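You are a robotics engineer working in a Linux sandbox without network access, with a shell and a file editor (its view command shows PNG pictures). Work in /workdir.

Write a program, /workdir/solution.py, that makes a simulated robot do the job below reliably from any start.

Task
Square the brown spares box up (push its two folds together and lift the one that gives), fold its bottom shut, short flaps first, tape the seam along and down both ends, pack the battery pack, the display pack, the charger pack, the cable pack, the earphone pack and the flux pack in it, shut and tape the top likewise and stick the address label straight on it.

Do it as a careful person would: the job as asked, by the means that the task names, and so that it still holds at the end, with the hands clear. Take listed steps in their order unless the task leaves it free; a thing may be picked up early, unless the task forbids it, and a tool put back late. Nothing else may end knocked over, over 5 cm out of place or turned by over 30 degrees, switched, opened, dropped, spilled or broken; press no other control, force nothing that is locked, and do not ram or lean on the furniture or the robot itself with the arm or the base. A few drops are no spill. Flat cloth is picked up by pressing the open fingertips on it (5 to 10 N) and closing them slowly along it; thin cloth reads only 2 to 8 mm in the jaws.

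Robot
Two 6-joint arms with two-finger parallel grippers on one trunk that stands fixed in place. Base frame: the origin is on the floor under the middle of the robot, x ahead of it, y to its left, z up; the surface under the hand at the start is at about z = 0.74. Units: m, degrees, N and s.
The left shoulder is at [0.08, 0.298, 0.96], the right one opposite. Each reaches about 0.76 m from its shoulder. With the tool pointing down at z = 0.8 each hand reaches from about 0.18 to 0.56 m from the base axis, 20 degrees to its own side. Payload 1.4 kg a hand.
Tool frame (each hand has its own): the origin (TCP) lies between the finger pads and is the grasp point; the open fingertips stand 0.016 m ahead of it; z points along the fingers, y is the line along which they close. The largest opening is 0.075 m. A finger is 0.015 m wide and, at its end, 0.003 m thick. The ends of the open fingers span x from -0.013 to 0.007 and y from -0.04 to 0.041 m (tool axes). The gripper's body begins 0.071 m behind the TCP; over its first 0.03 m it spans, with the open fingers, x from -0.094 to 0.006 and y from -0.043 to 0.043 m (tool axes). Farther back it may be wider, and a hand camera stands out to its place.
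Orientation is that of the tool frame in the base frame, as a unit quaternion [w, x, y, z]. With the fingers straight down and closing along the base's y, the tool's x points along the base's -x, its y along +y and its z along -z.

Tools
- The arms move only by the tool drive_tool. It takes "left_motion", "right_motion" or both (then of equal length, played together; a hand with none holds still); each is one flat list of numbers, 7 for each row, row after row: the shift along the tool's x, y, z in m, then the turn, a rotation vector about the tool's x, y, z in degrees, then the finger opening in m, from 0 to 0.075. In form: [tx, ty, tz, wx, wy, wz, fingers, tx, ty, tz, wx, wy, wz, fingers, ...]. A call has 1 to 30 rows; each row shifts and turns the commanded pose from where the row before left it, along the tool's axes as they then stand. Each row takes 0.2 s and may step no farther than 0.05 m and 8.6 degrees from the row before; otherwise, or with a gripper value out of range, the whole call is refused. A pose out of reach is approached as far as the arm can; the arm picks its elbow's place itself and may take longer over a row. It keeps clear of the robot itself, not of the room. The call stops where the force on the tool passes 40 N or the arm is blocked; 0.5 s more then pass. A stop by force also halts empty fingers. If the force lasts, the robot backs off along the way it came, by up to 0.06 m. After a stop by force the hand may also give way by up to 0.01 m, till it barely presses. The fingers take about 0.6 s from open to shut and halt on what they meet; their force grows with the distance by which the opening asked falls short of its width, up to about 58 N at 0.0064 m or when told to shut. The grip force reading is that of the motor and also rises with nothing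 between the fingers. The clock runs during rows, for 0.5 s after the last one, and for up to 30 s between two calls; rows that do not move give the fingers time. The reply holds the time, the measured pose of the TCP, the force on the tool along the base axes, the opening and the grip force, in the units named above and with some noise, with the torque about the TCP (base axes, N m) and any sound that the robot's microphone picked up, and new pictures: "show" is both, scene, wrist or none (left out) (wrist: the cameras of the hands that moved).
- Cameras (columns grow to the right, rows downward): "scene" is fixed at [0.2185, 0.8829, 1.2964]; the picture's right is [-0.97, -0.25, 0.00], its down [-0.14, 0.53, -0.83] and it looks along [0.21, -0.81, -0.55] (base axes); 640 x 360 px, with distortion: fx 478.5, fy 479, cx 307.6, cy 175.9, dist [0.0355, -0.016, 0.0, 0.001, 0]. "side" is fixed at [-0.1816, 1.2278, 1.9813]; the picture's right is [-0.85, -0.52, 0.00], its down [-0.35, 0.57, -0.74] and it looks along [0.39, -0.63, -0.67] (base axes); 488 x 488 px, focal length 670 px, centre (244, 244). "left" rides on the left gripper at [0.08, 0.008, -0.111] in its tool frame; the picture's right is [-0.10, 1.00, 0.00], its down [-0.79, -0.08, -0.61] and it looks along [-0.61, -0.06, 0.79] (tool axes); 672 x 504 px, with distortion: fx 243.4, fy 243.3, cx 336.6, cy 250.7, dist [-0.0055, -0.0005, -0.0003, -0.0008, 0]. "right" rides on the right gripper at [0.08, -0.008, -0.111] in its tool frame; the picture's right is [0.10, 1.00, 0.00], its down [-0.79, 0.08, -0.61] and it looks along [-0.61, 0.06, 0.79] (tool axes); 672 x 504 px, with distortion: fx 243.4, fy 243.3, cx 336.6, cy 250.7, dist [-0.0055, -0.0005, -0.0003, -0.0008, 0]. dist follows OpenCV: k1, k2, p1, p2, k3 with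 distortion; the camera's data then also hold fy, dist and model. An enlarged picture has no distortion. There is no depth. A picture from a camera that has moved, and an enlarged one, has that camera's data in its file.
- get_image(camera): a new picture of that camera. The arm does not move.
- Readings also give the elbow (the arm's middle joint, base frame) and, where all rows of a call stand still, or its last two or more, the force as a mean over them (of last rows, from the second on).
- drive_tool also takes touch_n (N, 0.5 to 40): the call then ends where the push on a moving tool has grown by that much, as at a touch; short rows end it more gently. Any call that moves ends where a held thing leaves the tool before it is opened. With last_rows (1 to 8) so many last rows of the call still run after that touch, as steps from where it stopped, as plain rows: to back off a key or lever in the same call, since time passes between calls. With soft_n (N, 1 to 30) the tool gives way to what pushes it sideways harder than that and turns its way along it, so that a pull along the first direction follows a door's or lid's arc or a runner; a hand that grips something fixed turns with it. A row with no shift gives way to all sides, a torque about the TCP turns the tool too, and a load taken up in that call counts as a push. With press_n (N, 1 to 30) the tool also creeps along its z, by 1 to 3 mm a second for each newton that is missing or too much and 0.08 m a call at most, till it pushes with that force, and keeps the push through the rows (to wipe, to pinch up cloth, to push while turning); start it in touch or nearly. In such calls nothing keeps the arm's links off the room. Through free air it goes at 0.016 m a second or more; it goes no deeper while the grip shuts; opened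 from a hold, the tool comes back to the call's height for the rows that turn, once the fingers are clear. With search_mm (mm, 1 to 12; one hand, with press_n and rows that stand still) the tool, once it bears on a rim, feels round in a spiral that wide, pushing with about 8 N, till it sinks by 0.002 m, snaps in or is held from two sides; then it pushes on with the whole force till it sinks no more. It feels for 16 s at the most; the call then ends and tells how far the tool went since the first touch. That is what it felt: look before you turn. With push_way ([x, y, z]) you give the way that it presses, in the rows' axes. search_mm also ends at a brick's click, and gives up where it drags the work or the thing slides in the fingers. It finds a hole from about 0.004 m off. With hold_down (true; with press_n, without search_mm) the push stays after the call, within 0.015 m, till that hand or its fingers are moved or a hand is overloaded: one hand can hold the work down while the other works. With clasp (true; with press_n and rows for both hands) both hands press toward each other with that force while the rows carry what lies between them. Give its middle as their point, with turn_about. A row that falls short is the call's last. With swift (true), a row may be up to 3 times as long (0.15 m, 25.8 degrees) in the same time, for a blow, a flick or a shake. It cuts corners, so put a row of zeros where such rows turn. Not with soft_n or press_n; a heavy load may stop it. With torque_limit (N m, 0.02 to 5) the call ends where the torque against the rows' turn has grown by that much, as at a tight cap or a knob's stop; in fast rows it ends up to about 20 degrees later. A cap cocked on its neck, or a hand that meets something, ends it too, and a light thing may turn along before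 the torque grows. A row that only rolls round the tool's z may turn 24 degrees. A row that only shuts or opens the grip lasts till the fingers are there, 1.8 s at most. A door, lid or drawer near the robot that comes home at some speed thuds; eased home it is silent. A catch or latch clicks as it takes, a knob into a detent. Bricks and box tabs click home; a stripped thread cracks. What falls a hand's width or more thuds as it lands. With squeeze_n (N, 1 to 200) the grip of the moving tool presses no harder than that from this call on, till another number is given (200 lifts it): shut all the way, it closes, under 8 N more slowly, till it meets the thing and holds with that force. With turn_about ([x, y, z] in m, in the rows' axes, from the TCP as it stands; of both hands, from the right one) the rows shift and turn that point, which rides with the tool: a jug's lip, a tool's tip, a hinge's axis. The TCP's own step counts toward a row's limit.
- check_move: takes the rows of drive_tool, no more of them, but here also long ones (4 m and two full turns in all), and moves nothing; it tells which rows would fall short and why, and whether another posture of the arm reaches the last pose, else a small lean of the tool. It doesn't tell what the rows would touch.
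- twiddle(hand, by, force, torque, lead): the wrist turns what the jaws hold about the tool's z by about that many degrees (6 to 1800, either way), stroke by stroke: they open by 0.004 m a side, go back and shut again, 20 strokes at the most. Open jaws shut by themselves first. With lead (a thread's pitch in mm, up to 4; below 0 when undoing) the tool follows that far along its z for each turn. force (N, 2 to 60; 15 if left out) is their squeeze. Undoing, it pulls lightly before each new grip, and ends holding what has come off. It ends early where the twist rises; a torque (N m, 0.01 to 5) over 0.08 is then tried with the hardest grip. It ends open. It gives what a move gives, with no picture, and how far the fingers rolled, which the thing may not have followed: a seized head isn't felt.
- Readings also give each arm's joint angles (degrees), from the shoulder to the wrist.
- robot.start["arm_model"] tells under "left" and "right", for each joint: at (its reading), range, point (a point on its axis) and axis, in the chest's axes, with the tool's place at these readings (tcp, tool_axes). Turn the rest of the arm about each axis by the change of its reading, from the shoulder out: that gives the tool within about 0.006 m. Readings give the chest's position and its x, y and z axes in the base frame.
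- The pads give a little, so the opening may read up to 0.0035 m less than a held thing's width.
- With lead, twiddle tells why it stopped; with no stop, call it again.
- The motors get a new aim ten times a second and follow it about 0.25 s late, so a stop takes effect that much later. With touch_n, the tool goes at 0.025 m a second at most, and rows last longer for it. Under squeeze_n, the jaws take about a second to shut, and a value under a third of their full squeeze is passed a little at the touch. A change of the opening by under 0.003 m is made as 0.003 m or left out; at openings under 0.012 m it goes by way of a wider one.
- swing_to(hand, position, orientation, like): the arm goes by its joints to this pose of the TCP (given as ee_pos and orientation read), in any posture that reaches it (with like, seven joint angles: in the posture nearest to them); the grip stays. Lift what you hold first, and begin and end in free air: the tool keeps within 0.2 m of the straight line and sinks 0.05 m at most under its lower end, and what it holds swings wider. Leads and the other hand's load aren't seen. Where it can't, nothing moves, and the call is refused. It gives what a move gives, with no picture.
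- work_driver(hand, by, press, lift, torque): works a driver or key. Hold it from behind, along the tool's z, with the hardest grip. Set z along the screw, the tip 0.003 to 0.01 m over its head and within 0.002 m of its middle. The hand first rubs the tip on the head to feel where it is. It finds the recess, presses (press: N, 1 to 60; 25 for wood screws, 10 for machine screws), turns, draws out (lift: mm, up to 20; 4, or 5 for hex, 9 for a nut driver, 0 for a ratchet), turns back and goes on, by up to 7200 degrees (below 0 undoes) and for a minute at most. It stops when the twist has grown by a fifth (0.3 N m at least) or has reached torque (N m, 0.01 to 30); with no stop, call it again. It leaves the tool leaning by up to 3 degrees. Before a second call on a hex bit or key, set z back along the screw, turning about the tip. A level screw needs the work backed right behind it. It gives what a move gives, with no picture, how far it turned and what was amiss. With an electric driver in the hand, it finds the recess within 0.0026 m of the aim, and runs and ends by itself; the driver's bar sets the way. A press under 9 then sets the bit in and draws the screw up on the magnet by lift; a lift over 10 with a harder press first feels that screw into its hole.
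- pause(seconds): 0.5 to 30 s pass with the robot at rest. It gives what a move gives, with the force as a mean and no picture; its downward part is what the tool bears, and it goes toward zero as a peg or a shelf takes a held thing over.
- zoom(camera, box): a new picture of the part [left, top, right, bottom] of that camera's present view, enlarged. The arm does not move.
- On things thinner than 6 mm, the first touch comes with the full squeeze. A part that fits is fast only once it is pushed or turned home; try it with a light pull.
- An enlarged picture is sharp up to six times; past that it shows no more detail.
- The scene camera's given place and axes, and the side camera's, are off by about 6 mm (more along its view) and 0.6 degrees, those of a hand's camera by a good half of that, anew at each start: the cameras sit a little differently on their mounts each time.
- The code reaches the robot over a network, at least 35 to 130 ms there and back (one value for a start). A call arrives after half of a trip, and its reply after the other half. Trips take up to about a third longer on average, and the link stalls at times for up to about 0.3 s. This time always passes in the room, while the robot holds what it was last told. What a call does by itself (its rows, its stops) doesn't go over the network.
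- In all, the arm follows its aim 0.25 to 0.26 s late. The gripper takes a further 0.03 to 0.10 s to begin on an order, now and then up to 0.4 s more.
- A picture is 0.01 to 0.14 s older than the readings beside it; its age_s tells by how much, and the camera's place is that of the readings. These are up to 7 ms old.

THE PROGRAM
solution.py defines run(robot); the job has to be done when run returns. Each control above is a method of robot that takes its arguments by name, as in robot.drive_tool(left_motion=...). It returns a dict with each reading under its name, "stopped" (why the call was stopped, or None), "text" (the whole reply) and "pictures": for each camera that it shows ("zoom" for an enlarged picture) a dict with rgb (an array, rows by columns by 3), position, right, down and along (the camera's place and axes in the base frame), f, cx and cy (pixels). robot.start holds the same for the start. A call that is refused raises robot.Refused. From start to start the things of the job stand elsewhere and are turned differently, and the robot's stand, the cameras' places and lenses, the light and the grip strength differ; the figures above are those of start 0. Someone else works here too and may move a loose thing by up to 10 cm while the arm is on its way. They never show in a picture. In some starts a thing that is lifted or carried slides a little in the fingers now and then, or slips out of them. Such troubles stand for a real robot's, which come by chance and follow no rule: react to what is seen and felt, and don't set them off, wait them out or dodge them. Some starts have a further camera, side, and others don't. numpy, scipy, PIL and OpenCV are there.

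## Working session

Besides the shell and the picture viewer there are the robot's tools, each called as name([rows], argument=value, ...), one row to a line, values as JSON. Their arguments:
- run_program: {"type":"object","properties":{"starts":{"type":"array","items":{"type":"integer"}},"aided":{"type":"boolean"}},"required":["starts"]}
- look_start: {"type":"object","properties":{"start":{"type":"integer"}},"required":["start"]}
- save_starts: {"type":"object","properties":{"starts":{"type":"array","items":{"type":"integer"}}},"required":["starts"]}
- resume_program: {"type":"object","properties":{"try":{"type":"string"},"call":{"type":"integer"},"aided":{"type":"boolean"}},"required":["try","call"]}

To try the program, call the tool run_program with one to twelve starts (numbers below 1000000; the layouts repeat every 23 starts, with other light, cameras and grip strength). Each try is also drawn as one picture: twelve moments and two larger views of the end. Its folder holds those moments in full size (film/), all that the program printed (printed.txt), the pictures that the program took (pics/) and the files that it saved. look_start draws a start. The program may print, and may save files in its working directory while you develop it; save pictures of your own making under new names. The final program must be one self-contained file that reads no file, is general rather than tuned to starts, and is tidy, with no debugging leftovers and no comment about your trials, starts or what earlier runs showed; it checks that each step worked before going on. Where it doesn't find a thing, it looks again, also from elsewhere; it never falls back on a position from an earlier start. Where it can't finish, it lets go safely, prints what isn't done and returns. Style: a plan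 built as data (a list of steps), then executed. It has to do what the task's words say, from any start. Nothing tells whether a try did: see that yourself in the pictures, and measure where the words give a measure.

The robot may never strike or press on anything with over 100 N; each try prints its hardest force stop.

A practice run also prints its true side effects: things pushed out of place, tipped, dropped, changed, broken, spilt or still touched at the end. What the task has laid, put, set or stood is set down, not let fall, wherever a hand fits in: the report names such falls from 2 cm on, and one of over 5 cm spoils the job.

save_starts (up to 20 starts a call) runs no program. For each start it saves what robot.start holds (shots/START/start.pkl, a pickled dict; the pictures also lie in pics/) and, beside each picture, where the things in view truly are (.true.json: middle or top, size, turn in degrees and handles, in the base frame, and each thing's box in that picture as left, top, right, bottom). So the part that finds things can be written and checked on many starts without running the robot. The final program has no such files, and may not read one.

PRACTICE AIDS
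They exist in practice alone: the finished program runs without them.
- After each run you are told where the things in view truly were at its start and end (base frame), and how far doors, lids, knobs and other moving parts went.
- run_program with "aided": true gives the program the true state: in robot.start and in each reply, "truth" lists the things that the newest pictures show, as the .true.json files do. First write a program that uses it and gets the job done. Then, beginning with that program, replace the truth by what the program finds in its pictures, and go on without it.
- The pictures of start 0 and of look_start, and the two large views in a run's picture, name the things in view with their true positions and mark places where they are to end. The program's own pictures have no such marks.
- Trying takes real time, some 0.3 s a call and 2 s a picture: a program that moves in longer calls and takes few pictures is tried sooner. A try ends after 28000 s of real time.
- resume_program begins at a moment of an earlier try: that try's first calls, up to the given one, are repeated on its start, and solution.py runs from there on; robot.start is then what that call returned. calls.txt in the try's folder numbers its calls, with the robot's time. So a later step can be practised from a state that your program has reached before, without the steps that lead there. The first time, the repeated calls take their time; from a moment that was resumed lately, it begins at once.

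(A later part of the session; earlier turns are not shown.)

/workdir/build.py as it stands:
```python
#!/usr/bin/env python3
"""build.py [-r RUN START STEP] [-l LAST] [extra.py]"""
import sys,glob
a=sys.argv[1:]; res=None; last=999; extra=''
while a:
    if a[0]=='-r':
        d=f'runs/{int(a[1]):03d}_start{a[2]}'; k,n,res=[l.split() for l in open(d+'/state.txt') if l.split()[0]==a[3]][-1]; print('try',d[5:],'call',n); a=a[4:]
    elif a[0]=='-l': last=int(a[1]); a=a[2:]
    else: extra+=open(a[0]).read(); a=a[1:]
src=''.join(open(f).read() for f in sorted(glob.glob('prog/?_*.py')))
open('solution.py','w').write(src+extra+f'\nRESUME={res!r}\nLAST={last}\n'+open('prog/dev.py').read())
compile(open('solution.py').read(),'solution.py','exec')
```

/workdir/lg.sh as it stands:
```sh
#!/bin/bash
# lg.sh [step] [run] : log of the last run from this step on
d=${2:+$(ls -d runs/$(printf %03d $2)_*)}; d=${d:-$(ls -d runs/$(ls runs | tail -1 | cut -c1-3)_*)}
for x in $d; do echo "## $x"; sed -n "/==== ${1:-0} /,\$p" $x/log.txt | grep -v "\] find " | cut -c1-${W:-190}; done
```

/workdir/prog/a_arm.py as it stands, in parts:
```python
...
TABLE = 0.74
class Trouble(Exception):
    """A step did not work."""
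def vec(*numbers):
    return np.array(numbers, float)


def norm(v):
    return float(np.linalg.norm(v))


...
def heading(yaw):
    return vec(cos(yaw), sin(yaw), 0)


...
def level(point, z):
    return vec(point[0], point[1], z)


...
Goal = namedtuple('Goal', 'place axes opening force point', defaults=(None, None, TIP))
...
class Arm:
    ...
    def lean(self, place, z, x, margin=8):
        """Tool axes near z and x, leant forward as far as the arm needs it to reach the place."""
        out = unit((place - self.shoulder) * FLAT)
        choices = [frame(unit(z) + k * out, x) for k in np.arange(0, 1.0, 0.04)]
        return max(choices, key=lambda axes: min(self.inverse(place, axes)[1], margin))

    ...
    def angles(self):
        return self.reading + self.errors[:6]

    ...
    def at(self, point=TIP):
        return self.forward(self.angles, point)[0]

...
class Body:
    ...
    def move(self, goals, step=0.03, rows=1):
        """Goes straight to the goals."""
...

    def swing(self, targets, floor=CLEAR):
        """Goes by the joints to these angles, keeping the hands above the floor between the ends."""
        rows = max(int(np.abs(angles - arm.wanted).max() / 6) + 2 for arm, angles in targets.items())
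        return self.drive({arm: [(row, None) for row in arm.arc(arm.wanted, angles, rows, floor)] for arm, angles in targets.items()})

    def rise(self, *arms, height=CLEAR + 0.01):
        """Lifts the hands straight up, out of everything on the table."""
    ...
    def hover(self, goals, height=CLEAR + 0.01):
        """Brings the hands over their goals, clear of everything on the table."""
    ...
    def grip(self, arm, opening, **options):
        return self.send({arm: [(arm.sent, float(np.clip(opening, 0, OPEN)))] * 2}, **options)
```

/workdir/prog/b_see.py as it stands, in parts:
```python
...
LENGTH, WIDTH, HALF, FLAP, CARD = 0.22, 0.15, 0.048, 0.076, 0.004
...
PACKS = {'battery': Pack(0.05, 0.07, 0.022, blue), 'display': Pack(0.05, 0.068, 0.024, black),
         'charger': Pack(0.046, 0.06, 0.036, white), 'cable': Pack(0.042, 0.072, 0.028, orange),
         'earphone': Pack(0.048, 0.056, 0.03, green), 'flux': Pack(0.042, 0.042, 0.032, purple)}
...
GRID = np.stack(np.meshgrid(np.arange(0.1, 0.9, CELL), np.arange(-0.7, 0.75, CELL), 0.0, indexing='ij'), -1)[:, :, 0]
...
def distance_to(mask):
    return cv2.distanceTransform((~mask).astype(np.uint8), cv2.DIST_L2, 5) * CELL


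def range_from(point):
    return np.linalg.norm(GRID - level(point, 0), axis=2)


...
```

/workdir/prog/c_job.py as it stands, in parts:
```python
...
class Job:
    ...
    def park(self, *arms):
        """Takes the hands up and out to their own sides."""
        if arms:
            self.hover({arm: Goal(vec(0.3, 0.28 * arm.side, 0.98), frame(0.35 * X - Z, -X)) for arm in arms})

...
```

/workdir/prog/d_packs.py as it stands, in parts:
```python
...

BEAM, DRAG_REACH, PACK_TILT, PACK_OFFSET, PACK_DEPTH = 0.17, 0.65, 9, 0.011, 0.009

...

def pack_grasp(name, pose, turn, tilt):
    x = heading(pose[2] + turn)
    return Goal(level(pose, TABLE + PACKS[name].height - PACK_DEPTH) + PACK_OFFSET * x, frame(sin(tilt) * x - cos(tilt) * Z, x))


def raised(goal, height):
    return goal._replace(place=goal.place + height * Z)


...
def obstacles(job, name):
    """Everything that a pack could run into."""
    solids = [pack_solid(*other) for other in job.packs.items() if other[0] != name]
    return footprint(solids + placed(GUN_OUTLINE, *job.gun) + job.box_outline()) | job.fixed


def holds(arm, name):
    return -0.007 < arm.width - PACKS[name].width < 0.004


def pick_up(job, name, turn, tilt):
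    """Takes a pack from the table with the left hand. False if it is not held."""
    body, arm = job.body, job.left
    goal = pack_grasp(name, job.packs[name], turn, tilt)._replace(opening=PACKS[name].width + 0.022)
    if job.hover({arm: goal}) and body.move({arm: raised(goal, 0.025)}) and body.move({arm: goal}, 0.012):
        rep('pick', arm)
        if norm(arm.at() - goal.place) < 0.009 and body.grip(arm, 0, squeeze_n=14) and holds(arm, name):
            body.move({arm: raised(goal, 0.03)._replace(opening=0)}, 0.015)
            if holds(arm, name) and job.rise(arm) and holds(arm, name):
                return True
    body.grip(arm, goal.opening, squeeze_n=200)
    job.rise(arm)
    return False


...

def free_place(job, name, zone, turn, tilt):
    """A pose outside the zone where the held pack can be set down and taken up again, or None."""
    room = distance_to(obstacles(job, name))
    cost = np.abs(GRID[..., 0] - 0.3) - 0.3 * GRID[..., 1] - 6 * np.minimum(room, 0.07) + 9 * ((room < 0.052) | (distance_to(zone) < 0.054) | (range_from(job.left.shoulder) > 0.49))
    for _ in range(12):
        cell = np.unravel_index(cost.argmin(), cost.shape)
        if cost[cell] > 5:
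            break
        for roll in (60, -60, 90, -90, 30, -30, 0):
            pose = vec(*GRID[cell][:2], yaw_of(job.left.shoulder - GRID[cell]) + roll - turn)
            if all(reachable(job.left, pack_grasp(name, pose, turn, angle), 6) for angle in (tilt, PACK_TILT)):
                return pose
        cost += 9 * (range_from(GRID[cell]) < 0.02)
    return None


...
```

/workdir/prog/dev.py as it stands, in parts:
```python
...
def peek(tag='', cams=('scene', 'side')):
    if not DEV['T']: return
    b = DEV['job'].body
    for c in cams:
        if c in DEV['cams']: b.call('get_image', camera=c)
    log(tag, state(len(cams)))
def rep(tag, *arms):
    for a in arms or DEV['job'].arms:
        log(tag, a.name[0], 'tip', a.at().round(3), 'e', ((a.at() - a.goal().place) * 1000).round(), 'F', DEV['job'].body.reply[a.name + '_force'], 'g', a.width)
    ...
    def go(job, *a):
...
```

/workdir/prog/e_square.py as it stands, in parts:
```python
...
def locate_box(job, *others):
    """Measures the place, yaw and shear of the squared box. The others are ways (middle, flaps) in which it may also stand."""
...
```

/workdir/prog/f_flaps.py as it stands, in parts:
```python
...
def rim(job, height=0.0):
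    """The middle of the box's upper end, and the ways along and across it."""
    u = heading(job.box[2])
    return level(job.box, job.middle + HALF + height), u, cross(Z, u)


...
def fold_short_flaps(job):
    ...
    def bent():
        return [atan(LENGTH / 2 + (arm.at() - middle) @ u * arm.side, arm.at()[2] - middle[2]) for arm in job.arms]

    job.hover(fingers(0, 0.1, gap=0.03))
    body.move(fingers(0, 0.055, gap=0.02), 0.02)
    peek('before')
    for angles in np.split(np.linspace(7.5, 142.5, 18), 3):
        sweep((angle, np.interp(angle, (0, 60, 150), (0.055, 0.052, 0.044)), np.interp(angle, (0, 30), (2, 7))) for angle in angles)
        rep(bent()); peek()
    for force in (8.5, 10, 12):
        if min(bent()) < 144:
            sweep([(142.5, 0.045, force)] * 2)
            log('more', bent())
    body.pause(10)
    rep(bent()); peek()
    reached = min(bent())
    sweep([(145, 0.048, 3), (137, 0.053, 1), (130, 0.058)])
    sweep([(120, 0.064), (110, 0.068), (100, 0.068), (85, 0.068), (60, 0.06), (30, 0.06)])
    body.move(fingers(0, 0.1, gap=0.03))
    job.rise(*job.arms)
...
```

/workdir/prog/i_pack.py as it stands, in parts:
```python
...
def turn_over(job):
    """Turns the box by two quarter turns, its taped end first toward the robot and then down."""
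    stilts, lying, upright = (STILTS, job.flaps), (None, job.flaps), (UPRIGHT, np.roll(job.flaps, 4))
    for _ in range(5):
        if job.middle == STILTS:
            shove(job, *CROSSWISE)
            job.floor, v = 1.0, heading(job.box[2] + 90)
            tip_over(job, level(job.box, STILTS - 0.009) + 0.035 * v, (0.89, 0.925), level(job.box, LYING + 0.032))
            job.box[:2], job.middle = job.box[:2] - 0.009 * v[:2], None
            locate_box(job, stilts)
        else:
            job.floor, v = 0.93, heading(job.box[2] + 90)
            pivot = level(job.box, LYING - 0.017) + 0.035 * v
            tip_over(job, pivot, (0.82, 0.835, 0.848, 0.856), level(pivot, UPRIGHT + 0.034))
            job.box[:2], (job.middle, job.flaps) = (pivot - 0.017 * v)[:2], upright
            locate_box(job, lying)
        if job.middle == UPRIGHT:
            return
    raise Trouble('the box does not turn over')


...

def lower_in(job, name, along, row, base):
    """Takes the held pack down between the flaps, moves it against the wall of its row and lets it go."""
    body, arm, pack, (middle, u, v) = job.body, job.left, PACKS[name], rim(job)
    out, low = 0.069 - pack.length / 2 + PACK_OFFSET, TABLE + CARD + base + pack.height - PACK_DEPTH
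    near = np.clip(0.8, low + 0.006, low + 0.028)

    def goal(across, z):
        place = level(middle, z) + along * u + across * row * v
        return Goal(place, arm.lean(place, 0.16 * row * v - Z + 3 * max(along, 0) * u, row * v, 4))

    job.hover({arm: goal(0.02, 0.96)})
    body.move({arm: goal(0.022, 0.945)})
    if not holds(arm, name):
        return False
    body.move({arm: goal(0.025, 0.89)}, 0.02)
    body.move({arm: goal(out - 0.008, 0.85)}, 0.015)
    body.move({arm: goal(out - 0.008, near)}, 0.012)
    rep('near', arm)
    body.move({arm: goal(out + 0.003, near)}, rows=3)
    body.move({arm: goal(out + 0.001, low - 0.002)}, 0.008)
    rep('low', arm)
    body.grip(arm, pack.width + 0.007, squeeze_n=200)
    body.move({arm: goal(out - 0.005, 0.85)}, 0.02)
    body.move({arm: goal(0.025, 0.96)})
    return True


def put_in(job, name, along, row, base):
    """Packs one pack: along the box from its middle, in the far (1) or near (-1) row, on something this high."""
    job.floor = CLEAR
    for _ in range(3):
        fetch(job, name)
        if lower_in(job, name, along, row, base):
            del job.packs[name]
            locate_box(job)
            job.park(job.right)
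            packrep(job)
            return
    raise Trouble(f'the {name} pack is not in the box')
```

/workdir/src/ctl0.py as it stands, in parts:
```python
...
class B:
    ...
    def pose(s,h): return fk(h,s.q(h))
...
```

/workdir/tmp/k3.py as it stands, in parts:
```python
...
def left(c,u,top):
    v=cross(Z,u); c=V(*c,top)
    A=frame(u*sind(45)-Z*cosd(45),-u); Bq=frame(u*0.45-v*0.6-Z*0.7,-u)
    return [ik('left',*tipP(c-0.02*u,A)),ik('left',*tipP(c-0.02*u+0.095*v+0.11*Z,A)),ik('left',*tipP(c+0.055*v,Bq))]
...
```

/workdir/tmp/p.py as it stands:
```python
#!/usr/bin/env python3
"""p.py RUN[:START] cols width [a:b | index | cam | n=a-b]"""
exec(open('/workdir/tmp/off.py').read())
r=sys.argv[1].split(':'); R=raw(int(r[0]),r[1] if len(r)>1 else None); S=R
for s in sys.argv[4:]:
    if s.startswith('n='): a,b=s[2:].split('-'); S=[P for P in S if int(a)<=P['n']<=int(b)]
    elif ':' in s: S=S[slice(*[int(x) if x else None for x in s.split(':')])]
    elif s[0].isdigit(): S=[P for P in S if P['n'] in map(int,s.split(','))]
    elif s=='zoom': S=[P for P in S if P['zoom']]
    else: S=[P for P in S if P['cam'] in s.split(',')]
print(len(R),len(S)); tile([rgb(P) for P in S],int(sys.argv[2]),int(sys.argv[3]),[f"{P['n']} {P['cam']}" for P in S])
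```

```bash
cd /workdir && W=110 ./lg.sh 9 | grep "side 0\|side 180\|TEXT\|REACH\|TROUBLE" | head -50; W=150 ./lg.sh 10
```

```text
[397] side 0 lean 0 at [143 -70] miss [8 1] N 0 [0 0] 
[398] side 0 lean 0 at [141 -64] miss [2 1] N 0 [1 -0.6] 
[399] side 0 lean 0 at [134 -65] miss [3 1] N 0 [1.1 -0.6] 
[400] side 0 lean 0 at [134 -62] miss [-0 -0] N 0 [1.5 -0.7] 
[401] side 0 lean 0 at [125 -63] miss [1 -0] N 2 [1.4 -0.7] 
[402] side 0 lean 0 at [123 -62] miss [-0 2] N 4 [1.5 -0.7] 
[403] side 0 lean 0 at [121 -62] miss [0 1] N 6 [1.4 -0.6] 
[404] side 0 lean 0 at [120 -62] miss [5 2] N 5.5 [1.3 -0.4] 
[405] side 0 lean 0 at [121 -55] miss [3 2] N 5.5 [1.9 -0.6] 
[406] side 0 lean 0 at [121 -49] miss [2 2] N 5.5 [2.1 -0.6] 
[407] side 0 lean 0 at [121 -43] miss [1 1] N 5.5 [2.2 -0.5] rip
[408] side 0 lean 0 at [120 -37] miss [-0 1] N 5.5 [2.2 -0.4] 
[409] side 0 lean 0 at [120 -33] miss [1 1] N 5.5 [2.2 -0.2] rip
[410] side 0 lean 0 at [121 -25] miss [-2 -1] N 5.5 [2.2 -0.2] 
[411] side 0 lean 0 at [121 -21] miss [-1 -1] N 5.5 [2.1 -0.2] 
[412] side 0 lean 0 at [121 -18] miss [1 -0] N 5.5 [1.9 -0.2] 
[413] side 0 lean 0 at [121 -13] miss [1 -0] N 5.5 [2.1 -0.3] rip
[458] side 180 lean 61 at [-131 -16] miss [-1 5] N 2 [0.4 -0.1] 
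[459] side 180 lean 61 at [-130 -18] miss [-2 2] N 4 [0.6 0.5] 
[460] side 180 lean 61 at [-128 -18] miss [-2 3] N 6 [0.6 0.6] rip
[463] side 180 lean 61 at [-129 -22] miss [-0 0] N 5 [0.7 0.9] 
[464] side 180 lean 61 at [-129 -27] miss [0 -1] N 5 [0.7 0.9] 
[465] side 180 lean 61 at [-129 -33] miss [1 -1] N 5 [0.6 0.8] 
[466] side 180 lean 61 at [-129 -39] miss [1 -1] N 5 [0.6 0.6] rip
[467] side 180 lean 60 at [-128 -44] miss [2 0] N 5 [0.6 0.5] 
[468] side 180 lean 58 at [-129 -51] miss [0 -1] N 5 [0.9 0.9] 
[469] side 180 lean 56 at [-129 -57] miss [0 -0] N 5 [0.9 0.7] 
[470] side 180 lean 55 at [-128 -63] miss [1 -0] N 5 [0.9 0.7] 
[473] side 180 lean 50 at [-127 -60] miss [3 -2] N 5 [1 0.7] 
[474] side 180 lean 46 at [-127 -64] miss [-0 0] N 5 [1.3 0.9] 
[475] side 180 lean 42 at [-127 -65] miss [-1 1] N 5 [1.3 1] 
[476] TEXT (heard: snap)
[476] side 180 lean 38 at [-128 -59] miss [5 -2] N 5 [1.4 1.1] 
[618] TROUBLE it is not where it was
## runs/075_start22
[500] ==== 10 turn the box over  clock 697.3
[505] shoved l tip [0.392 0.132 0.872] e [2 -1 -0] F (-5.3 3.2 0.5) g 0
[505] shoved r tip [0.426 -0.093 0.856] e [-3 -1 -16] F (5.4 -4.6 -1.6) g 0
[507]  T: c=[0.4206 0.01781 0.867] front=[0.344, 0.009, 0.867] yaw=-81.0 tilt=91 th=[87.5] FB=90 KB=90 LB=94 RB=93
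[516] standing [0.4106 0.01926 -80.96 87.43] (0.8642) 439 T: c=[0.4196 0.01781 0.864] front=[0.343, 0.009, 0.864] yaw=-81.0 tilt=90 th=[87.5] FB=90 KB
[523] tip T: c= front=[0.343, 0.013, 0.857] yaw=-82.0 tilt=70 th=[87.5] LB=94 RB=93
[526] tip T: c= front=[0.387, 0.018, 0.802] yaw=-81.0 tilt=19 th=[87.5] LB=92 RB=92
[533]  T: c= front=[0.406, 0.029, 0.742] yaw=-89.0 tilt=0 th=[87.6] LB=91 RB=92
[539] standing [0.3971 0.02687 -88.5 87.52] (0.9031 0.5301) 410 T: c= front=[0.406, 0.029, 0.742] yaw=-89.0 tilt=0 th=[87.6] KB=90 LB=91
[546] tip T: c= front=[0.412, 0.029, 0.751] yaw=-89.0 tilt=10 th=[87.6] LB=91 RB=92
[549] tip T: c= front=[0.429, 0.029, 0.763] yaw=-90.0 tilt=25 th=[87.6] LB=91 RB=91
[552] tip T: c= front=[0.455, 0.029, 0.78] yaw=-91.0 tilt=49 th=[87.6] LB=91 RB=91
[555] tip T: c=[0.4199 0.02655 0.835] front=[0.497, 0.027, 0.835] yaw=-92.0 tilt=107 th=[87.6] FB=90 LB=91 RB=90
[562]  T: c=[0.416 0.0252 0.79] front=[0.493, 0.027, 0.79] yaw=-91.0 tilt=90 th=[87.6] LB=91 RB=90
[568] standing [0.4071 0.02616 -90.71 92.61] (0.8622 0.5046) 413 T: c=[0.416 0.0252 0.79] front=[0.493, 0.027, 0.79] yaw=-91.0 tilt=90 th=[87.6] 
[568] done T: c=[0.416 0.0252 0.79] front=[0.493, 0.027, 0.79] yaw=-91.0 tilt=90 th=[87.6] RB=90 cpu 2.127
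[568] ==== 11 stand it for packing  clock 774.1
[573] shoved l tip [0.312 0.037 0.799] e [2 -0 1] F (-5.7 7.7 1.7) g 0
[573] shoved r tip [0.488 -0.104 0.788] e [-3 -3 -10] F (10.4 -3.9 0.2) g 0
[575]  T: c=[0.407 -0.03682 0.79] front=[0.453, 0.025, 0.79] yaw=-39.0 tilt=90 th=[87.6] KB=90 LB=91 RB=90
[584] standing [0.3985 -0.03576 -38.34 92.55] (0.8089) 381 T: c=[0.4071 -0.0369 0.79] front=[0.453, 0.025, 0.79] yaw=-39.0 tilt=90 th=[87.5] LB=91
[585] done T: c=[0.4071 -0.0369 0.79] front=[0.453, 0.025, 0.79] yaw=-39.0 tilt=90 th=[87.5] LB=91 cpu 0.6586
[585] ==== 12 pack the battery pack  clock 801.4
[590] fetch battery [0.5953 0.328 67.05] (90 -9)
[593] pick l tip [0.585 0.334 0.757] e [-0 2 4] F (-1.7 0.8 2) g 0.0721
[618] TROUBLE it is not where it was
[620]  T: c=[0.4071 -0.0369 0.79] front=[0.453, 0.025, 0.79] yaw=-39.0 tilt=90 th=[87.5] 
```

```bash
cd /workdir && python3 - <<'E'
p='prog/d_packs.py'; s=open(p).read()
old=s[s.index("def free_place"):s.index("    for _ in range(12):")]
s=s.replace(old,'''def free_place(job, name, zone, turn, tilt):
    """A pose outside the zone where the held pack can be set down and taken up again, or None."""
    room = distance_to(obstacles(job, name) | ~job.loose)
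    barred = (room < 0.052) | (distance_to(zone) < 0.054) | (range_from(job.left.shoulder) > 0.49)
    cost = np.abs(GRID[..., 0] - 0.3) - 0.3 * np.minimum(GRID[..., 1], 0.5) - 6 * np.minimum(room, 0.07) + 9 * barred
''')
open(p,'w').write(s)
p='prog/i_pack.py'; s=open(p).read()
s=s.replace("""            job.box[:2], (job.middle, job.flaps) = (pivot - 0.017 * v)[:2], upright
""","""            job.box, (job.middle, job.flaps) = vec(*(pivot - 0.017 * v)[:2], job.box[2], 180 - job.box[3]), upright
""")
open(p,'w').write(s)
E
./build.py -r 70 22 9
```

```text
try 070_start22 call 367
```

resume_program(try="070_start22", call=367, aided=true)

```text
start 22: the program ran to its end; ended at 1221 s after 471 calls; force stops 1, the hardest at 44 N; side effects: none; picture: runs/076_start22/film.png
truly, at the start (base frame, m): brown spares box middle [0.46, 0.005, 0.742], turned -90.0 degrees; battery pack middle [0.604, 0.322, 0.751], turned 67.0 degrees; brown spares box inside top [0.418, 0.005, 0.818], turned -90.0 degrees; display pack middle [0.375, 0.304, 0.752], turned 9.0 degrees; charger pack middle [0.541, 0.175, 0.758], turned -10.0 degrees; cable pack middle [0.619, 0.228, 0.754], turned -87.0 degrees; earphone pack middle [0.63, -0.141, 0.755], turned 52.0 degrees; flux pack middle [0.638, 0.062, 0.756], turned -4.0 degrees; address label middle [0.595, -0.497, 0.815], turned -90.0 degrees; brown spares box back bottom flap middle [0.374, -0.145, 0.751], turned to 0.0 degrees (shut 90.0, open 0.0); brown spares box front bottom flap middle [0.374, 0.005, 0.742], turned to 0.0 degrees (shut 90.0, open 0.0); brown spares box back wall middle [0.46, -0.145, 0.751], turned to 178.0 degrees (shut 90.0, open 0.0); brown spares box left bottom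 flap middle [0.378, 0.04, 0.748], turned to 0.0 degrees (shut 90.0, open 0.0); brown spares box left wall middle [0.46, 0.04, 0.748], turned to 2.0 degrees (shut 90.0, open 0.0); brown spares box back top flap middle [0.546, -0.145, 0.751], turned to 0.0 degrees (shut 90.0, open 0.0); brown spares box front top flap middle [0.546, 0.005, 0.742], turned to 0.0 degrees (shut 90.0, open 0.0)
truly, at the end (base frame, m): brown spares box middle [0.519, 0.036, 0.79], turned -82.0 degrees; battery pack middle [0.493, -0.037, 0.758], turned -82.0 degrees; display pack middle [0.484, 0.027, 0.756], turned -82.0 degrees; cable pack middle [0.477, 0.023, 0.782], turned 94.0 degrees; earphone pack middle [0.423, -0.041, 0.762], turned 101.0 degrees; flux pack middle [0.406, 0.016, 0.796], turned -1.0 degrees; address label middle [0.595, -0.497, 0.815], turned -90.0 degrees; brown spares box right top flap middle [0.46, -0.088, 0.872], turned to 1.4 degrees (shut 90.0, open 0.0); brown spares box back top flap middle [0.368, 0.008, 0.876], turned to -1.0 degrees (shut 90.0, open 0.0); brown spares box left top flap middle [0.428, 0.132, 0.872], turned to 1.5 degrees (shut 90.0, open 0.0); brown spares box right wall middle [0.46, -0.089, 0.79], turned to 87.6 degrees (shut 90.0, open 0.0); brown spares box front top flap middle [0.512, 0.035, 0.875], turned to 11.9 degrees (shut 90.0, open 0.0); red tape gun middle [0.491, -0.346, 0.769], turned 50.0 degrees; brown spares box back wall middle [0.368, 0.008, 0.79], turned to 92.4 degrees (shut 90.0, open 0.0); brown spares box left wall middle [0.427, 0.133, 0.79], turned to 87.6 degrees (shut 90.0, open 0.0); brown spares box right bottom flap middle [0.453, -0.051, 0.746], turned to 89.9 degrees (shut 90.0, open 0.0)
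truly, parts that move: brown spares box back bottom flap turns from 90 (shut) to 0 (open) degrees: 0 at the start, 0 to 90.4 on the way, 90.2 at the end; brown spares box front bottom flap turns from 90 (shut) to 0 (open) degrees: 0 at the start, 0 to 90.4 on the way, 90.1 at the end; brown spares box back wall turns from 90 (shut) to 0 (open) degrees: 178 at the start, 92.4 to 178 on the way, 92.4 at the end; brown spares box left bottom flap turns from 90 (shut) to 0 (open) degrees: 0 at the start, 0 to 93.5 on the way, 89.9 at the end; brown spares box left wall turns from 90 (shut) to 0 (open) degrees: 2 at the start, 2 to 87.6 on the way, 87.6 at the end; brown spares box back top flap turns from 90 (shut) to 0 (open) degrees: 0 at the start, -1.4 to 2.3 on the way, -1 at the end; brown spares box front top flap turns from 90 (shut) to 0 (open) degrees: 0 at the start, 0 to 15.7 on the way, 11.9 at the end; brown spares box right bottom flap turns from 90 (shut) to 0 (open) degrees: 92.9 at the start, 89.9 to 92.9 on the way, 89.9 at the end
TROUBLE a short flap does not stay down
```

```bash
cd /workdir && W=130 ./lg.sh 12 | grep -v "\] flap \|side 90\|GUN\|grip (\|\] done\|press l" | head -170
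```

```text
## runs/076_start22
[584] ==== 12 pack the battery pack  clock 799.9
[589] fetch battery [0.5958 0.3281 67.1] (90 -9)
[592] pick l tip [0.589 0.336 0.76] e [3 4 7] F (-0.7 0.8 2) g 0.0721
[604] fetch battery [0.3613 0.2071 130.6] (90 9)
[607] pick l tip [0.355 0.202 0.755] e [2 2 2] F (2.4 1.2 1.4) g 0.0718
[615] near l tip [0.475 -0.043 0.795] e [0 -2 6] F (-0.3 0.4 1.5) g 0.0497
[617] low l tip [0.481 -0.036 0.772] e [2 -2 13] F (-0.3 -0.6 5.4) g 0.0497
[626] standing [0.4031 -0.03158 -37.08 92.56] (0.8515) 413 T: c=[0.4123 -0.03346 0.79] front=[0.456, 0.03, 0.79] yaw=-37.0 tilt=90
[629]   IN battery [74 43 14] yaw 0.0804 tilt 0 age 0
[629] ==== 13 pack the display pack  clock 877.5
[633] fetch display [0.364 0.3037 9.302] (90 9)
[636] pick l tip [0.363 0.312 0.757] e [1 -2 2] F (0.3 -1.3 2.2) g 0.0716
[644] near l tip [0.421 -0.002 0.79] e [-2 -3 3] F (-0.1 0.5 0.6) g 0.0486
[646] low l tip [0.43 0.006 0.769] e [1 -3 12] F (-0.2 -0.2 4.9) g 0.0486
[655] standing [0.4041 -0.02973 -37.27 92.54] (0.861) 415 T: c=[0.4133 -0.03246 0.79] front=[0.457, 0.031, 0.79] yaw=-37.0 tilt=90
[658]   IN battery [74 43 14] yaw 0.2693 tilt 0 age 0
[658]   IN display [6 45 12] yaw 0.2693 tilt 0 age 0
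[658] ==== 14 pack the charger pack  clock 924
[662] fetch charger [0.3492 0.5261 9.901] (-90 9)
[665] pick l tip [0.352 0.515 0.769] e [1 -0 2] F (-0.9 -0.1 2.8) g 0.0678
[673] near l tip [0.378 -0.06 0.803] e [2 0 4] F (0.3 0.6 2) g 0.0454
[675] low l tip [0.374 -0.066 0.772] e [4 2 3] F (0.4 -1.2 0.7) g 0.0454
[684] standing [0.4041 -0.03035 -37.37 92.62] (0.8299) 400 T: c=[0.4133 -0.03246 0.79] front=[0.457, 0.031, 0.79] yaw=-37.0 tilt=9
[688]   IN battery [73 44 14] yaw 0.3721 tilt 0 age 0
[688]   IN display [6 45 12] yaw 0.3721 tilt 0 age 0
[688]   IN charger [5 -31 18] yaw 0.3721 tilt 0 age 0
[688] ==== 15 pack the cable pack  clock 979.1
[692] fetch cable [0.3451 0.4333 -4.879] (-90 9)
[696] pick l tip [0.345 0.422 0.762] e [1 -1 3] F (-0.3 0.1 2) g 0.0645
[705] near l tip [0.423 -0.002 0.805] e [-0 -3 5] F (-0.7 0.4 1.9) g 0.041
[707] low l tip [0.428 0.006 0.789] e [-1 -2 4] F (-0.3 -0.1 1.9) g 0.041
[716] standing [0.4043 -0.02921 -37.22 92.56] (0.8495) 412 T: c=[0.4133 -0.03246 0.79] front=[0.457, 0.031, 0.79] yaw=-37.0 tilt=9
[719]   IN battery [74 43 14] yaw 0.2235 tilt 0 age 0
[719]   IN display [6 44 12] yaw 0.2235 tilt 0 age 0
[719]   IN charger [5 -32 18] yaw 0.2235 tilt 0 age 0
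[719]   IN cable [6 38 38] yaw 0.2235 tilt 0 age 0
[719] ==== 16 pack the earphone pack  clock 1041
[723] fetch earphone [0.681 0.2947 89.03] None
[723] way [[0.68 0.296] [0.648 0.264] [0.616 0.232] [0.584 0.208] [0.552 0.208] [0.52 0.208]] [0.516 0.208 0]
[729] dragged l tip [0.503 0.21 0.768] e [2 1 2] F (5 -1.2 0.1) g 0
[734] fetch earphone [0.517 0.2064 77.4] (90 3)
[737] pick l tip [0.508 0.207 0.768] e [2 -1 7] F (0 -0.1 1.7) g 0.0699
[745] near l tip [0.432 -0.094 0.86] e [5 8 63] F (-2.5 0.8 23.4) g 0.0467
[747] low l tip [0.429 -0.101 0.853] e [7 9 86] F (-7.3 2.6 30.7) g 0.0467
[748] TEXT (heard: thud stopped in row 2 (left hand): the force on the tool passed its limit at 44 N (the readings are from after 
[758] standing [0.4045 -0.02971 -37.43 92.66] (0.7691) 363 T: c=[0.4143 -0.03146 0.79] front=[0.458, 0.032, 0.79] yaw=-37.0 tilt=9
[762]   IN battery [73 43 14] yaw 0.429 tilt 0 age 0
[762]   IN display [6 46 12] yaw 0.429 tilt 0 age 0
[762]   IN charger [4 -30 18] yaw 0.429 tilt 0 age 0
[762]   IN cable [6 39 38] yaw 0.429 tilt 0 age 0
[762]   IN earphone [66 -25 18] yaw 3.429 tilt 0 age 0
[762] ==== 17 pack the flux pack  clock 1118
[766] fetch flux [0.5039 0.2923 107] (90 9)
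[769] pick l tip [0.494 0.288 0.765] e [1 -1 2] F (-0.6 0.1 2.4) g 0.0637
[777] near l tip [0.372 -0.065 0.809] e [2 3 0] F (0.5 -0.1 0.9) g 0.0413
[779] low l tip [0.368 -0.074 0.802] e [3 1 1] F (-0.3 0.9 1.6) g 0.0413
[788] standing [0.405 -0.02905 -37.4 92.61] (0.7293) 326 T: c=[0.4143 -0.03146 0.79] front=[0.458, 0.032, 0.79] yaw=-37.0 tilt=90 
[791]   IN battery [73 42 14] yaw 0.4019 tilt 0 age 0
[791]   IN display [6 45 12] yaw 0.4019 tilt 0 age 0
[791]   IN charger [4 -31 18] yaw 0.4019 tilt 0 age 0
[791]   IN cable [6 38 38] yaw 0.4019 tilt 0 age 0
[791]   IN earphone [66 -26 18] yaw 3.402 tilt 0 age 0
[791]   IN flux [3 -34 52] yaw 88.4 tilt 0 age 0
[791] ==== 18 turn the box for its short flaps  clock 1162
[796] shoved l tip [0.393 0.132 0.798] e [2 0 -0] F (-4.2 2.8 0.5) g 0
[796] shoved r tip [0.426 -0.092 0.795] e [-4 0 -3] F (5.5 -5.5 -0.4) g 0
[798]  T: c=[0.4212 0.01904 0.79] front=[0.497, 0.033, 0.79] yaw=-82.0 tilt=90 th=[87.5] KB=90 LB=90 RB=90
[807] standing [0.4122 0.01897 -81.36 92.51] (0.8333) 380 T: c=[0.4212 0.01904 0.79] front=[0.497, 0.033, 0.79] yaw=-82.0 tilt=90 
[807] ==== 19 fold the short top flaps  clock 1184
[811] before T: c=[0.4212 0.01904 0.79] front=[0.497, 0.033, 0.79] yaw=-82.0 tilt=90 th=[87.5] FT=11 LB=90 RB=90
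[812] (1.596 3.049) l tip [0.4 0.127 0.872] e [-4 37 2] F (-8.6 16.9 11.2) g 0
[812] (1.596 3.049) r tip [0.435 -0.087 0.873] e [10 -36 3] F (5.4 -12.8 12.7) g 0
[814]  T: c=[0.4245 0.01772 0.79] front=[0.5, 0.033, 0.79] yaw=-81.0 tilt=90 th=[87.5] FT=12 LB=90 LT=2 RB=90 RT=3
[815] (-103.7 -57.46) l tip [0.403 0.144 0.83] e [-3 64 1] F (-3.6 16.3 18.4) g 0
[815] (-103.7 -57.46) r tip [0.441 -0.098 0.84] e [17 -57 10] F (3.8 -15.5 17.2) g 0
[817]  T: c=[0.4252 0.01917 0.79] front=[0.501, 0.033, 0.79] yaw=-82.0 tilt=90 th=[87.6] FT=12 LB=90 LT=2 RB=90 RT=3
[818] (-124.9 -110.5) l tip [0.402 0.145 0.823] e [-1 43 24] F (-3.6 8 29) g 0
[818] (-124.9 -110.5) r tip [0.441 -0.104 0.828] e [13 -42 29] F (1.3 -6.3 23.7) g 0
[820]  T: c=[0.4252 0.01717 0.79] front=[0.501, 0.031, 0.79] yaw=-82.0 tilt=90 th=[87.6] FT=12 LB=90 LT=2 RB=90 RT=3
[821] more (-129.3 -109.9)
[822] more (-129 -111.2)
[823] more (-129.6 -111.8)
[824] (-129.6 -111.8) l tip [0.399 0.146 0.82] e [-4 45 21] F (-0.8 6.8 31.3) g 0
[824] (-129.6 -111.8) r tip [0.441 -0.105 0.827] e [13 -43 29] F (-2.3 -5.3 26.9) g 0
[826]  T: c=[0.4252 0.01717 0.79] front=[0.501, 0.031, 0.79] yaw=-82.0 tilt=90 th=[87.6] FT=12 LB=90 LT=2 RB=90 RT=3
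[836] standing [0.4361 0.02138 -81.64 92.54] (0.6392) 287 T: c=[0.4432 0.02217 0.79] front=[0.519, 0.036, 0.79] yaw=-82.0 tilt=90 
[836] TROUBLE a short flap does not stay down
[838]  T: c=[0.4432 0.02217 0.79] front=[0.519, 0.036, 0.79] yaw=-82.0 tilt=90 th=[87.6] FT=12 KB=90 RB=90
```

```bash
cd /workdir && python3 - <<'E'
p='prog/a_arm.py'; s=open(p).read()
s=s.replace('''    def swing(self, targets''','''    def reach(self, arm, goal, step=0.012):
        """Goes straight to the goal and makes up for what friction leaves. Tells how far off the hand stays."""
        aim = goal.place
        for _ in range(3):
            going = self.move({arm: goal._replace(place=aim)}, step, 2)
            miss = arm.at(goal.point) - goal.place
            if not going or not 0.0025 < norm(miss) < 0.014:
                break
            aim = aim - 0.5 * miss
        return norm(miss)

    def swing(self, targets''')
open(p,'w').write(s)
p='prog/d_packs.py'; s=open(p).read()
s=s.replace("BEAM, DRAG_REACH, PACK_TILT, PACK_OFFSET, PACK_DEPTH = 0.17, 0.65, 9, 0.011, 0.009","BEAM, DRAG_REACH, PACK_TILT, PACK_DEPTH = 0.17, 0.65, 9, 0.009")
s=s.replace('''def pack_grasp(name, pose, turn, tilt):
    x = heading(pose[2] + turn)
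    return Goal(level(pose, TABLE + PACKS[name].height - PACK_DEPTH) + PACK_OFFSET * x,''','''def grasp_offset(name):
    """A pack is held off its middle, toward the wall that it will lie at, so that the hand fits in the box."""
    return min(0.017, PACKS[name].length / 2 - 0.01)


def pack_grasp(name, pose, turn, tilt):
    x = heading(pose[2] + turn)
    return Goal(level(pose, TABLE + PACKS[name].height - PACK_DEPTH) + grasp_offset(name) * x,''')
s=s.replace('''    if job.hover({arm: goal}) and body.move({arm: raised(goal, 0.025)}) and body.move({arm: goal}, 0.012):
        rep('pick', arm)
        if norm(arm.at() - goal.place) < 0.009 and body.grip''','''    if job.hover({arm: goal}) and body.reach(arm, raised(goal, 0.022), 0.03) < 0.01 and body.reach(arm, goal) < 0.006:
        rep('pick', arm)
        if body.grip''')
open(p,'w').write(s)
p='prog/i_pack.py'; s=open(p).read()
old=s[s.index("def lower_in"):s.index("def put_in")]
s=s.replace(old,'''def lower_in(job, name, along, row, base):
    """Takes the held pack down between the flaps, moves it against the wall of its row and lets it go.

    False if it slipped out on the way there.
    """
    body, arm, pack = job.body, job.left, PACKS[name]
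    out, low = 0.069 - pack.length / 2 + grasp_offset(name), TABLE + CARD + base + pack.height - PACK_DEPTH
    near = np.clip(0.8, low + 0.006, low + 0.028)

    def goal(across, z):
        middle, u, v = rim(job)
        place = level(middle, z) + along * u + across * row * v
        return Goal(place, arm.lean(place, 0.16 * row * v - Z + 3 * max(along, 0) * u, row * v, 4))

    for _ in range(3):
        job.hover({arm: goal(0.025, 0.96)})
        body.reach(arm, goal(0.025, 0.95))
        if not holds(arm, name):
            return False
        way = [(0.03, 0.915), (out - 0.008, 0.885), (out - 0.008, 0.845), (out - 0.008, near + 0.012)]
        if all(body.reach(arm, goal(*stage), 0.015) < 0.014 for stage in way):
            rep('near', arm)
            body.move({arm: goal(out + 0.003, near)}, rows=3)
            body.move({arm: goal(out + 0.001, low - 0.002)}, 0.008)
            rep('low', arm)
            body.grip(arm, pack.width + 0.007, squeeze_n=200)
            body.move({arm: goal(out - 0.005, 0.88)}, 0.02)
            body.move({arm: goal(0.03, 0.96)})
            return True
        rep('BLOCKED', arm)
        job.rise(arm)
        locate_box(job)
        job.park(job.right)
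    raise Trouble(f'the {name} pack does not go into the box')


''')
open(p,'w').write(s)
p='prog/f_flaps.py'; s=open(p).read()
s=s.replace('''        rep(bent()); peek()
    for force''','''        rep(bent()); peek()
        if min(bent()) < angles[-1] - 35:
            raise Trouble('a short flap is jammed')
    for force''')
open(p,'w').write(s)
E
grep -n "bent\|^\[.*\] (" runs/068_start22/log.txt | cut -c1-120 | head; ./build.py -r 70 22 9
```

```text
3:[256] (51.05 55.04) l tip [0.395 0.087 0.941] e [1 -2 -3] F (-0.3 3.8 4.3) g 0
4:[256] (51.05 55.04) r tip [0.418 -0.047 0.938] e [0 5 -5] F (1.4 -3.6 4.1) g 0
6:[259] (97.25 96.4) l tip [0.397 0.078 0.902] e [2 -1 -2] F (1 -1.4 6.4) g 0
7:[259] (97.25 96.4) r tip [0.419 -0.04 0.902] e [3 2 -1] F (0.4 0.4 8) g 0
9:[262] (157.4 154.2) l tip [0.387 0.109 0.865] e [-5 9 -7] F (-0.1 -6.1 4.6) g 0
10:[262] (157.4 154.2) r tip [0.422 -0.07 0.866] e [2 -7 -7] F (0 5.9 5.6) g 0
12:[265] (157.4 154.2) l tip [0.387 0.109 0.865] e [-5 9 -7] F (1.7 -5.6 5.3) g 0
13:[265] (157.4 154.2) r tip [0.422 -0.07 0.866] e [2 -7 -7] F (-0.6 6.5 5.4) g 0
try 070_start22 call 367
```

resume_program(try="070_start22", call=367, aided=true)

```text
start 22: the program ran to its end; ended at 1408 s after 630 calls; force stops 0; side effects: so carton back top is still touched; so carton front top is still touched; picture: runs/077_start22/film.png
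truly, at the start (base frame, m): brown spares box middle [0.46, 0.005, 0.742], turned -90.0 degrees; battery pack middle [0.604, 0.322, 0.751], turned 67.0 degrees; brown spares box inside top [0.418, 0.005, 0.818], turned -90.0 degrees; display pack middle [0.375, 0.304, 0.752], turned 9.0 degrees; charger pack middle [0.541, 0.175, 0.758], turned -10.0 degrees; cable pack middle [0.619, 0.228, 0.754], turned -87.0 degrees; earphone pack middle [0.63, -0.141, 0.755], turned 52.0 degrees; flux pack middle [0.638, 0.062, 0.756], turned -4.0 degrees; address label middle [0.595, -0.497, 0.815], turned -90.0 degrees; brown spares box back bottom flap middle [0.374, -0.145, 0.751], turned to 0.0 degrees (shut 90.0, open 0.0); brown spares box front bottom flap middle [0.374, 0.005, 0.742], turned to 0.0 degrees (shut 90.0, open 0.0); brown spares box back wall middle [0.46, -0.145, 0.751], turned to 178.0 degrees (shut 90.0, open 0.0); brown spares box left bottom flap middle [0.378, 0.04, 0.748], turned to 0.0 degrees (shut 90.0, open 0.0); brown spares box left wall middle [0.46, 0.04, 0.748], turned to 2.0 degrees (shut 90.0, open 0.0); brown spares box back top flap middle [0.546, -0.145, 0.751], turned to 0.0 degrees (shut 90.0, open 0.0); brown spares box front top flap middle [0.546, 0.005, 0.742], turned to 0.0 degrees (shut 90.0, open 0.0)
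truly, at the end (base frame, m): brown spares box middle [0.503, 0.043, 0.79], turned -35.0 degrees; display pack middle [0.484, 0.009, 0.755], turned -35.0 degrees; earphone pack middle [0.492, -0.088, 0.762], turned 143.0 degrees; flux pack middle [0.433, -0.05, 0.795], turned 54.0 degrees; address label middle [0.595, -0.497, 0.815], turned -90.0 degrees; brown spares box left top flap middle [0.4, 0.023, 0.832], turned to 93.2 degrees (shut 90.0, open 0.0); brown spares box back top flap middle [0.438, -0.052, 0.838], turned to 90.5 degrees (shut 90.0, open 0.0); brown spares box front top flap middle [0.481, 0.012, 0.838], turned to 90.5 degrees (shut 90.0, open 0.0); brown spares box left wall middle [0.368, 0.045, 0.79], turned to 89.2 degrees (shut 90.0, open 0.0); brown spares box back wall middle [0.416, -0.083, 0.79], turned to 90.8 degrees (shut 90.0, open 0.0); brown spares box right top flap middle [0.519, -0.063, 0.833], turned to 92.1 degrees (shut 90.0, open 0.0); brown spares box left bottom flap middle [0.4, 0.023, 0.746], turned to 90.5 degrees (shut 90.0, open 0.0); brown spares box back bottom flap middle [0.438, -0.052, 0.742], turned to 90.0 degrees (shut 90.0, open 0.0); brown spares box front bottom flap middle [0.481, 0.012, 0.742], turned to 90.1 degrees (shut 90.0, open 0.0); brown spares box right wall middle [0.551, -0.085, 0.79], turned to 89.2 degrees (shut 90.0, open 0.0); carton leaflet middle [0.824, -0.05, 0.873], turned -90.0 degrees
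truly, parts that move: brown spares box back bottom flap turns from 90 (shut) to 0 (open) degrees: 0 at the start, 0 to 90.4 on the way, 90 at the end; brown spares box front bottom flap turns from 90 (shut) to 0 (open) degrees: 0 at the start, 0 to 90.4 on the way, 90.1 at the end; brown spares box back wall turns from 90 (shut) to 0 (open) degrees: 178 at the start, 90.8 to 178 on the way, 90.8 at the end; brown spares box left bottom flap turns from 90 (shut) to 0 (open) degrees: 0 at the start, 0 to 93.5 on the way, 90.5 at the end; brown spares box left wall turns from 90 (shut) to 0 (open) degrees: 2 at the start, 2 to 89.2 on the way, 89.2 at the end; brown spares box back top flap turns from 90 (shut) to 0 (open) degrees: 0 at the start, -0.4 to 90.5 on the way, 90.5 at the end; brown spares box front top flap turns from 90 (shut) to 0 (open) degrees: 0 at the start, -7.6 to 90.5 on the way, 90.5 at the end; brown spares box right bottom flap turns from 90 (shut) to 0 (open) degrees: 92.9 at the start, 89.8 to 92.9 on the way, 89.8 at the end
TROUBLE the tape gun has slipped
```

```bash
cd /workdir && W=130 ./lg.sh 12 | grep -v "\] flap \|side 90\|GUN\|grip (\|\] done\|press l\|  IN\|standing" | head -150
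```

```text
## runs/077_start22
[584] ==== 12 pack the battery pack  clock 799.6
[589] fetch battery [0.5952 0.328 67.12] (90 -9)
[596] pick l tip [0.581 0.336 0.752] e [3 3 1] F (2.8 -0.4 -0.7) g 0.0721
[608] fetch battery [0.3588 0.2077 130] (90 9)
[613] pick l tip [0.345 0.196 0.754] e [-1 -1 1] F (0.3 -0.6 2.1) g 0.0718
[630] near l tip [0.476 -0.036 0.8] e [-0 0 1] F (-3.8 3.7 0.6) g 0.0497
[632] low l tip [0.483 -0.032 0.773] e [1 -2 14] F (-2.4 1.3 4.1) g 0.0497
[644] ==== 13 pack the display pack  clock 892.9
[648] fetch display [0.3648 0.306 9.311] (90 9)
[654] pick l tip [0.361 0.324 0.755] e [-2 1 -1] F (-0.2 -0.7 -1.2) g 0.0716
[669] near l tip [0.425 0.005 0.798] e [1 -1 0] F (-2.7 1.7 0.5) g 0.0491
[671] low l tip [0.434 0.01 0.77] e [4 -2 13] F (-0.9 0.1 4.9) g 0.0491
[683] ==== 14 pack the charger pack  clock 946.9
[687] fetch charger [0.3504 0.5255 9.76] (-90 9)
[693] pick l tip [0.354 0.507 0.766] e [0 -2 -1] F (-0.9 0.3 1.7) g 0.0683
[707] near l tip [0.368 -0.065 0.81] e [0 2 -1] F (-0.3 -0.5 0.9) g 0.0451
[709] low l tip [0.366 -0.074 0.773] e [4 1 4] F (0.4 0.1 3) g 0.0451
[722] ==== 15 pack the cable pack  clock 1011
[726] fetch cable [0.345 0.4332 -4.97] (-90 9)
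[733] pick l tip [0.343 0.418 0.759] e [-1 0 -0] F (-2.7 -3 1.8) g 0.0643
[752] near l tip [0.426 0.001 0.814] e [2 -2 2] F (-4.2 4.5 -0.4) g 0.0408
[754] low l tip [0.429 0.01 0.786] e [1 -0 1] F (-0.3 0.6 1) g 0.0408
[766] ==== 16 pack the earphone pack  clock 1086
[770] fetch earphone [0.6811 0.2954 89.11] None
[770] way [[0.68 0.296] [0.648 0.264] [0.616 0.232] [0.584 0.208] [0.552 0.208] [0.52 0.208]] [0.516 0.208 0]
[776] dragged l tip [0.508 0.209 0.767] e [2 -0 2] F (5.3 0 1.7) g 0
[781] fetch earphone [0.5192 0.2077 77.66] (90 3)
[784] pick l tip [0.504 0.21 0.762] e [1 -2 1] F (-0.7 0.7 1.5) g 0.0702
[802] near l tip [0.421 -0.111 0.81] e [2 -1 3] F (1.1 -0.8 1.7) g 0.047
[804] low l tip [0.415 -0.119 0.78] e [1 -2 13] F (0.2 0.1 3.7) g 0.047
[817] ==== 17 pack the flux pack  clock 1171
[821] fetch flux [0.5039 0.2921 107] (90 9)
[827] pick l tip [0.493 0.289 0.762] e [0 1 -0] F (-0.2 0.3 -0.9) g 0.064
[844] near l tip [0.367 -0.07 0.821] e [3 1 2] F (2.4 -2.8 0.4) g 0.041
[846] low l tip [0.362 -0.078 0.805] e [2 -0 4] F (0.2 -0.3 1.6) g 0.041
[858] ==== 18 turn the box for its short flaps  clock 1226
[863] shoved l tip [0.393 0.134 0.799] e [3 2 1] F (-3.3 3.7 2) g 0
[863] shoved r tip [0.424 -0.091 0.795] e [-5 1 -3] F (5.7 -5.5 -1.1) g 0
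[865]  T: c=[0.419 0.02037 0.79] front=[0.495, 0.033, 0.79] yaw=-83.0 tilt=90 th=[87.5] KB=90 LB=90 RB=90
[874] ==== 19 fold the short top flaps  clock 1248
[878] before T: c=[0.4192 0.01904 0.79] front=[0.495, 0.033, 0.79] yaw=-82.0 tilt=90 th=[87.5] LB=90 RB=90
[879] (48.34 56.39) l tip [0.404 0.091 0.868] e [0 -0 -1] F (-3.5 5.6 3.5) g 0
[879] (48.34 56.39) r tip [0.419 -0.046 0.863] e [-5 4 -7] F (0.6 -4 5.1) g 0
[881]  T: c=[0.4192 0.01904 0.79] front=[0.495, 0.033, 0.79] yaw=-82.0 tilt=90 th=[87.5] LB=90 LT=50 RB=90 RT=57
[882] (97.09 96.16) l tip [0.406 0.081 0.828] e [1 0 -2] F (0.4 -0.5 6.5) g 0
[882] (97.09 96.16) r tip [0.421 -0.04 0.829] e [-1 0 -1] F (0 1.5 12.1) g 0
[884]  T: c=[0.4192 0.01904 0.79] front=[0.495, 0.033, 0.79] yaw=-82.0 tilt=90 th=[87.5] LB=90 LT=97 RB=90 RT=98
[885] (156.6 112) l tip [0.399 0.111 0.792] e [-3 9 -7] F (2.3 -6.2 5.8) g 0
[885] (156.6 112) r tip [0.437 -0.05 0.819] e [12 12 21] F (-4.1 4.4 13) g 0
[887]  T: c=[0.4192 0.01904 0.79] front=[0.495, 0.033, 0.79] yaw=-82.0 tilt=90 th=[87.5] FB=90 FT=-7 LB=90 LT=154 RB=90 RT=111
[888] more (156.1 113.5)
[889] more (156.6 114.5)
[890] more (157.8 141.9)
[891] (157.9 141.7) l tip [0.398 0.112 0.792] e [-5 10 -6] F (2.2 -8.5 2.8) g 0
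[891] (157.9 141.7) r tip [0.434 -0.064 0.804] e [9 -3 6] F (-1.8 6.7 11.2) g 0
[893]  T: c=[0.4192 0.01904 0.79] front=[0.495, 0.033, 0.79] yaw=-82.0 tilt=90 th=[87.5] FB=90 LB=90 LT=154 RB=90 RT=138
[903] ==== 20 turn the box for taping  clock 1284
[908] shoved l tip [0.359 0.052 0.801] e [2 3 3] F (-5.8 6.1 1.7) g 0
[908] shoved r tip [0.55 -0.07 0.795] e [-3 -1 -3] F (-5.8 -4.5 1.4) g 0
[910]  T: c=[0.4595 -0.01795 0.79] front=[0.501, 0.047, 0.79] yaw=-35.0 tilt=90 th=[87.5] FB=90 KB=90 LB=90 LT=93 RB=90 RT=83
[919] ==== 21 fold the long top flaps  clock 1307
[937]  T: c=[0.4637 -0.01468 0.79] front=[0.507, 0.049, 0.79] yaw=-35.0 tilt=90 th=[89.2] FB=90 KB=90 KT=90 LT=93 RT=90
[956]  T: c=[0.4597 -0.02068 0.79] front=[0.503, 0.043, 0.79] yaw=-35.0 tilt=90 th=[89.2] FB=90 FT=90 KB=90 KT=51 LB=90 LT=93 RT=9
[965] ==== 22 tape the top  clock 1357
[970] gun [0.4809 -0.35 50.24] (0.491 -0.35 0.769) 50
[974] close ([0.4788 -0.3507 49.87] [0.002385 0.002056 0.3484] 0.9011 82)
[977] grip r tip [0.464 -0.401 0.742] e [1 -1 -2] F (-0.5 -1.9 3.3) g 0.0219
[978] lifted r tip [0.464 -0.4 0.85] e [1 -0 -5] F (0.7 0.2 -6.4) g 0.0219
[980] TEXT (stopped in row 7 (right hand): the held thing left the tool; the commanded pose is now the measured one)
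[988] low T: c=[0.4597 -0.02068 0.79] front=[0.503, 0.043, 0.79] yaw=-35.0 tilt=90 th=[89.2] FB=90 FT=52 KB=90 KT=51 LB=90 LT=93 R
[995] TROUBLE the tape gun has slipped
[997]  T: c=[0.4597 -0.02068 0.79] front=[0.503, 0.043, 0.79] yaw=-35.0 tilt=90 th=[89.2] FB=90 FT=90 KB=90 KT=90 LB=90 LT=93 RT=9
```

```bash
cd /workdir && python3 tmp/p.py 77 3 420 886,887,893,979,987,988,994 ; grep -n "^\[97[89]\]\|^\[98\|^\[99" runs/077_start22/log.txt | cut -c1-170 | head -20
```

```text
152 6
259:[978] lifted r tip [0.464 -0.4 0.85] e [1 -0 -5] F (0.7 0.2 -6.4) g 0.0219
260:[979] grip ([7.738 -0.001035 -0.0002544 0.000394] [1.857 0.002461 0.001915 0.001486] 0.7857 44) 0.0219
261:[980] TEXT (stopped in row 7 (right hand): the held thing left the tool; the commanded pose is now the measured one)
262:[988] low T: c=[0.4597 -0.02068 0.79] front=[0.503, 0.043, 0.79] yaw=-35.0 tilt=90 th=[89.2] FB=90 FT=52 KB=90 KT=51 LB=90 LT=93 RT=88
263:[989] press l tip [0.434 -0.006 0.872] e [-1 1 1] F (-0.6 -0.1 4.5) g 0.0702
264:[990] press l tip [0.429 -0.004 0.853] e [-7 3 -8] F (0.2 -0.3 8.6) g 0.0602
265:[991] press l tip [0.428 -0.004 0.838] e [-7 3 -13] F (-3.8 0.3 16.6) g 0.0497
266:[992] press l tip [0.426 -0.005 0.832] e [-9 3 -9] F (-8 3.5 23.6) g 0.0443
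267:[993] press l tip [0.424 -0.004 0.829] e [-12 3 -12] F (-7.5 3.5 24.1) g 0.0443
268:[995] grip ([7.738 -0.001035 -0.0002544 0] [10 0.01 0.002 0.002] 0 0) 0
269:[995] TROUBLE the tape gun has slipped
270:[997]  T: c=[0.4597 -0.02068 0.79] front=[0.503, 0.043, 0.79] yaw=-35.0 tilt=90 th=[89.2] FB=90 FT=90 KB=90 KT=90 LB=90 LT=93 RT=92
```

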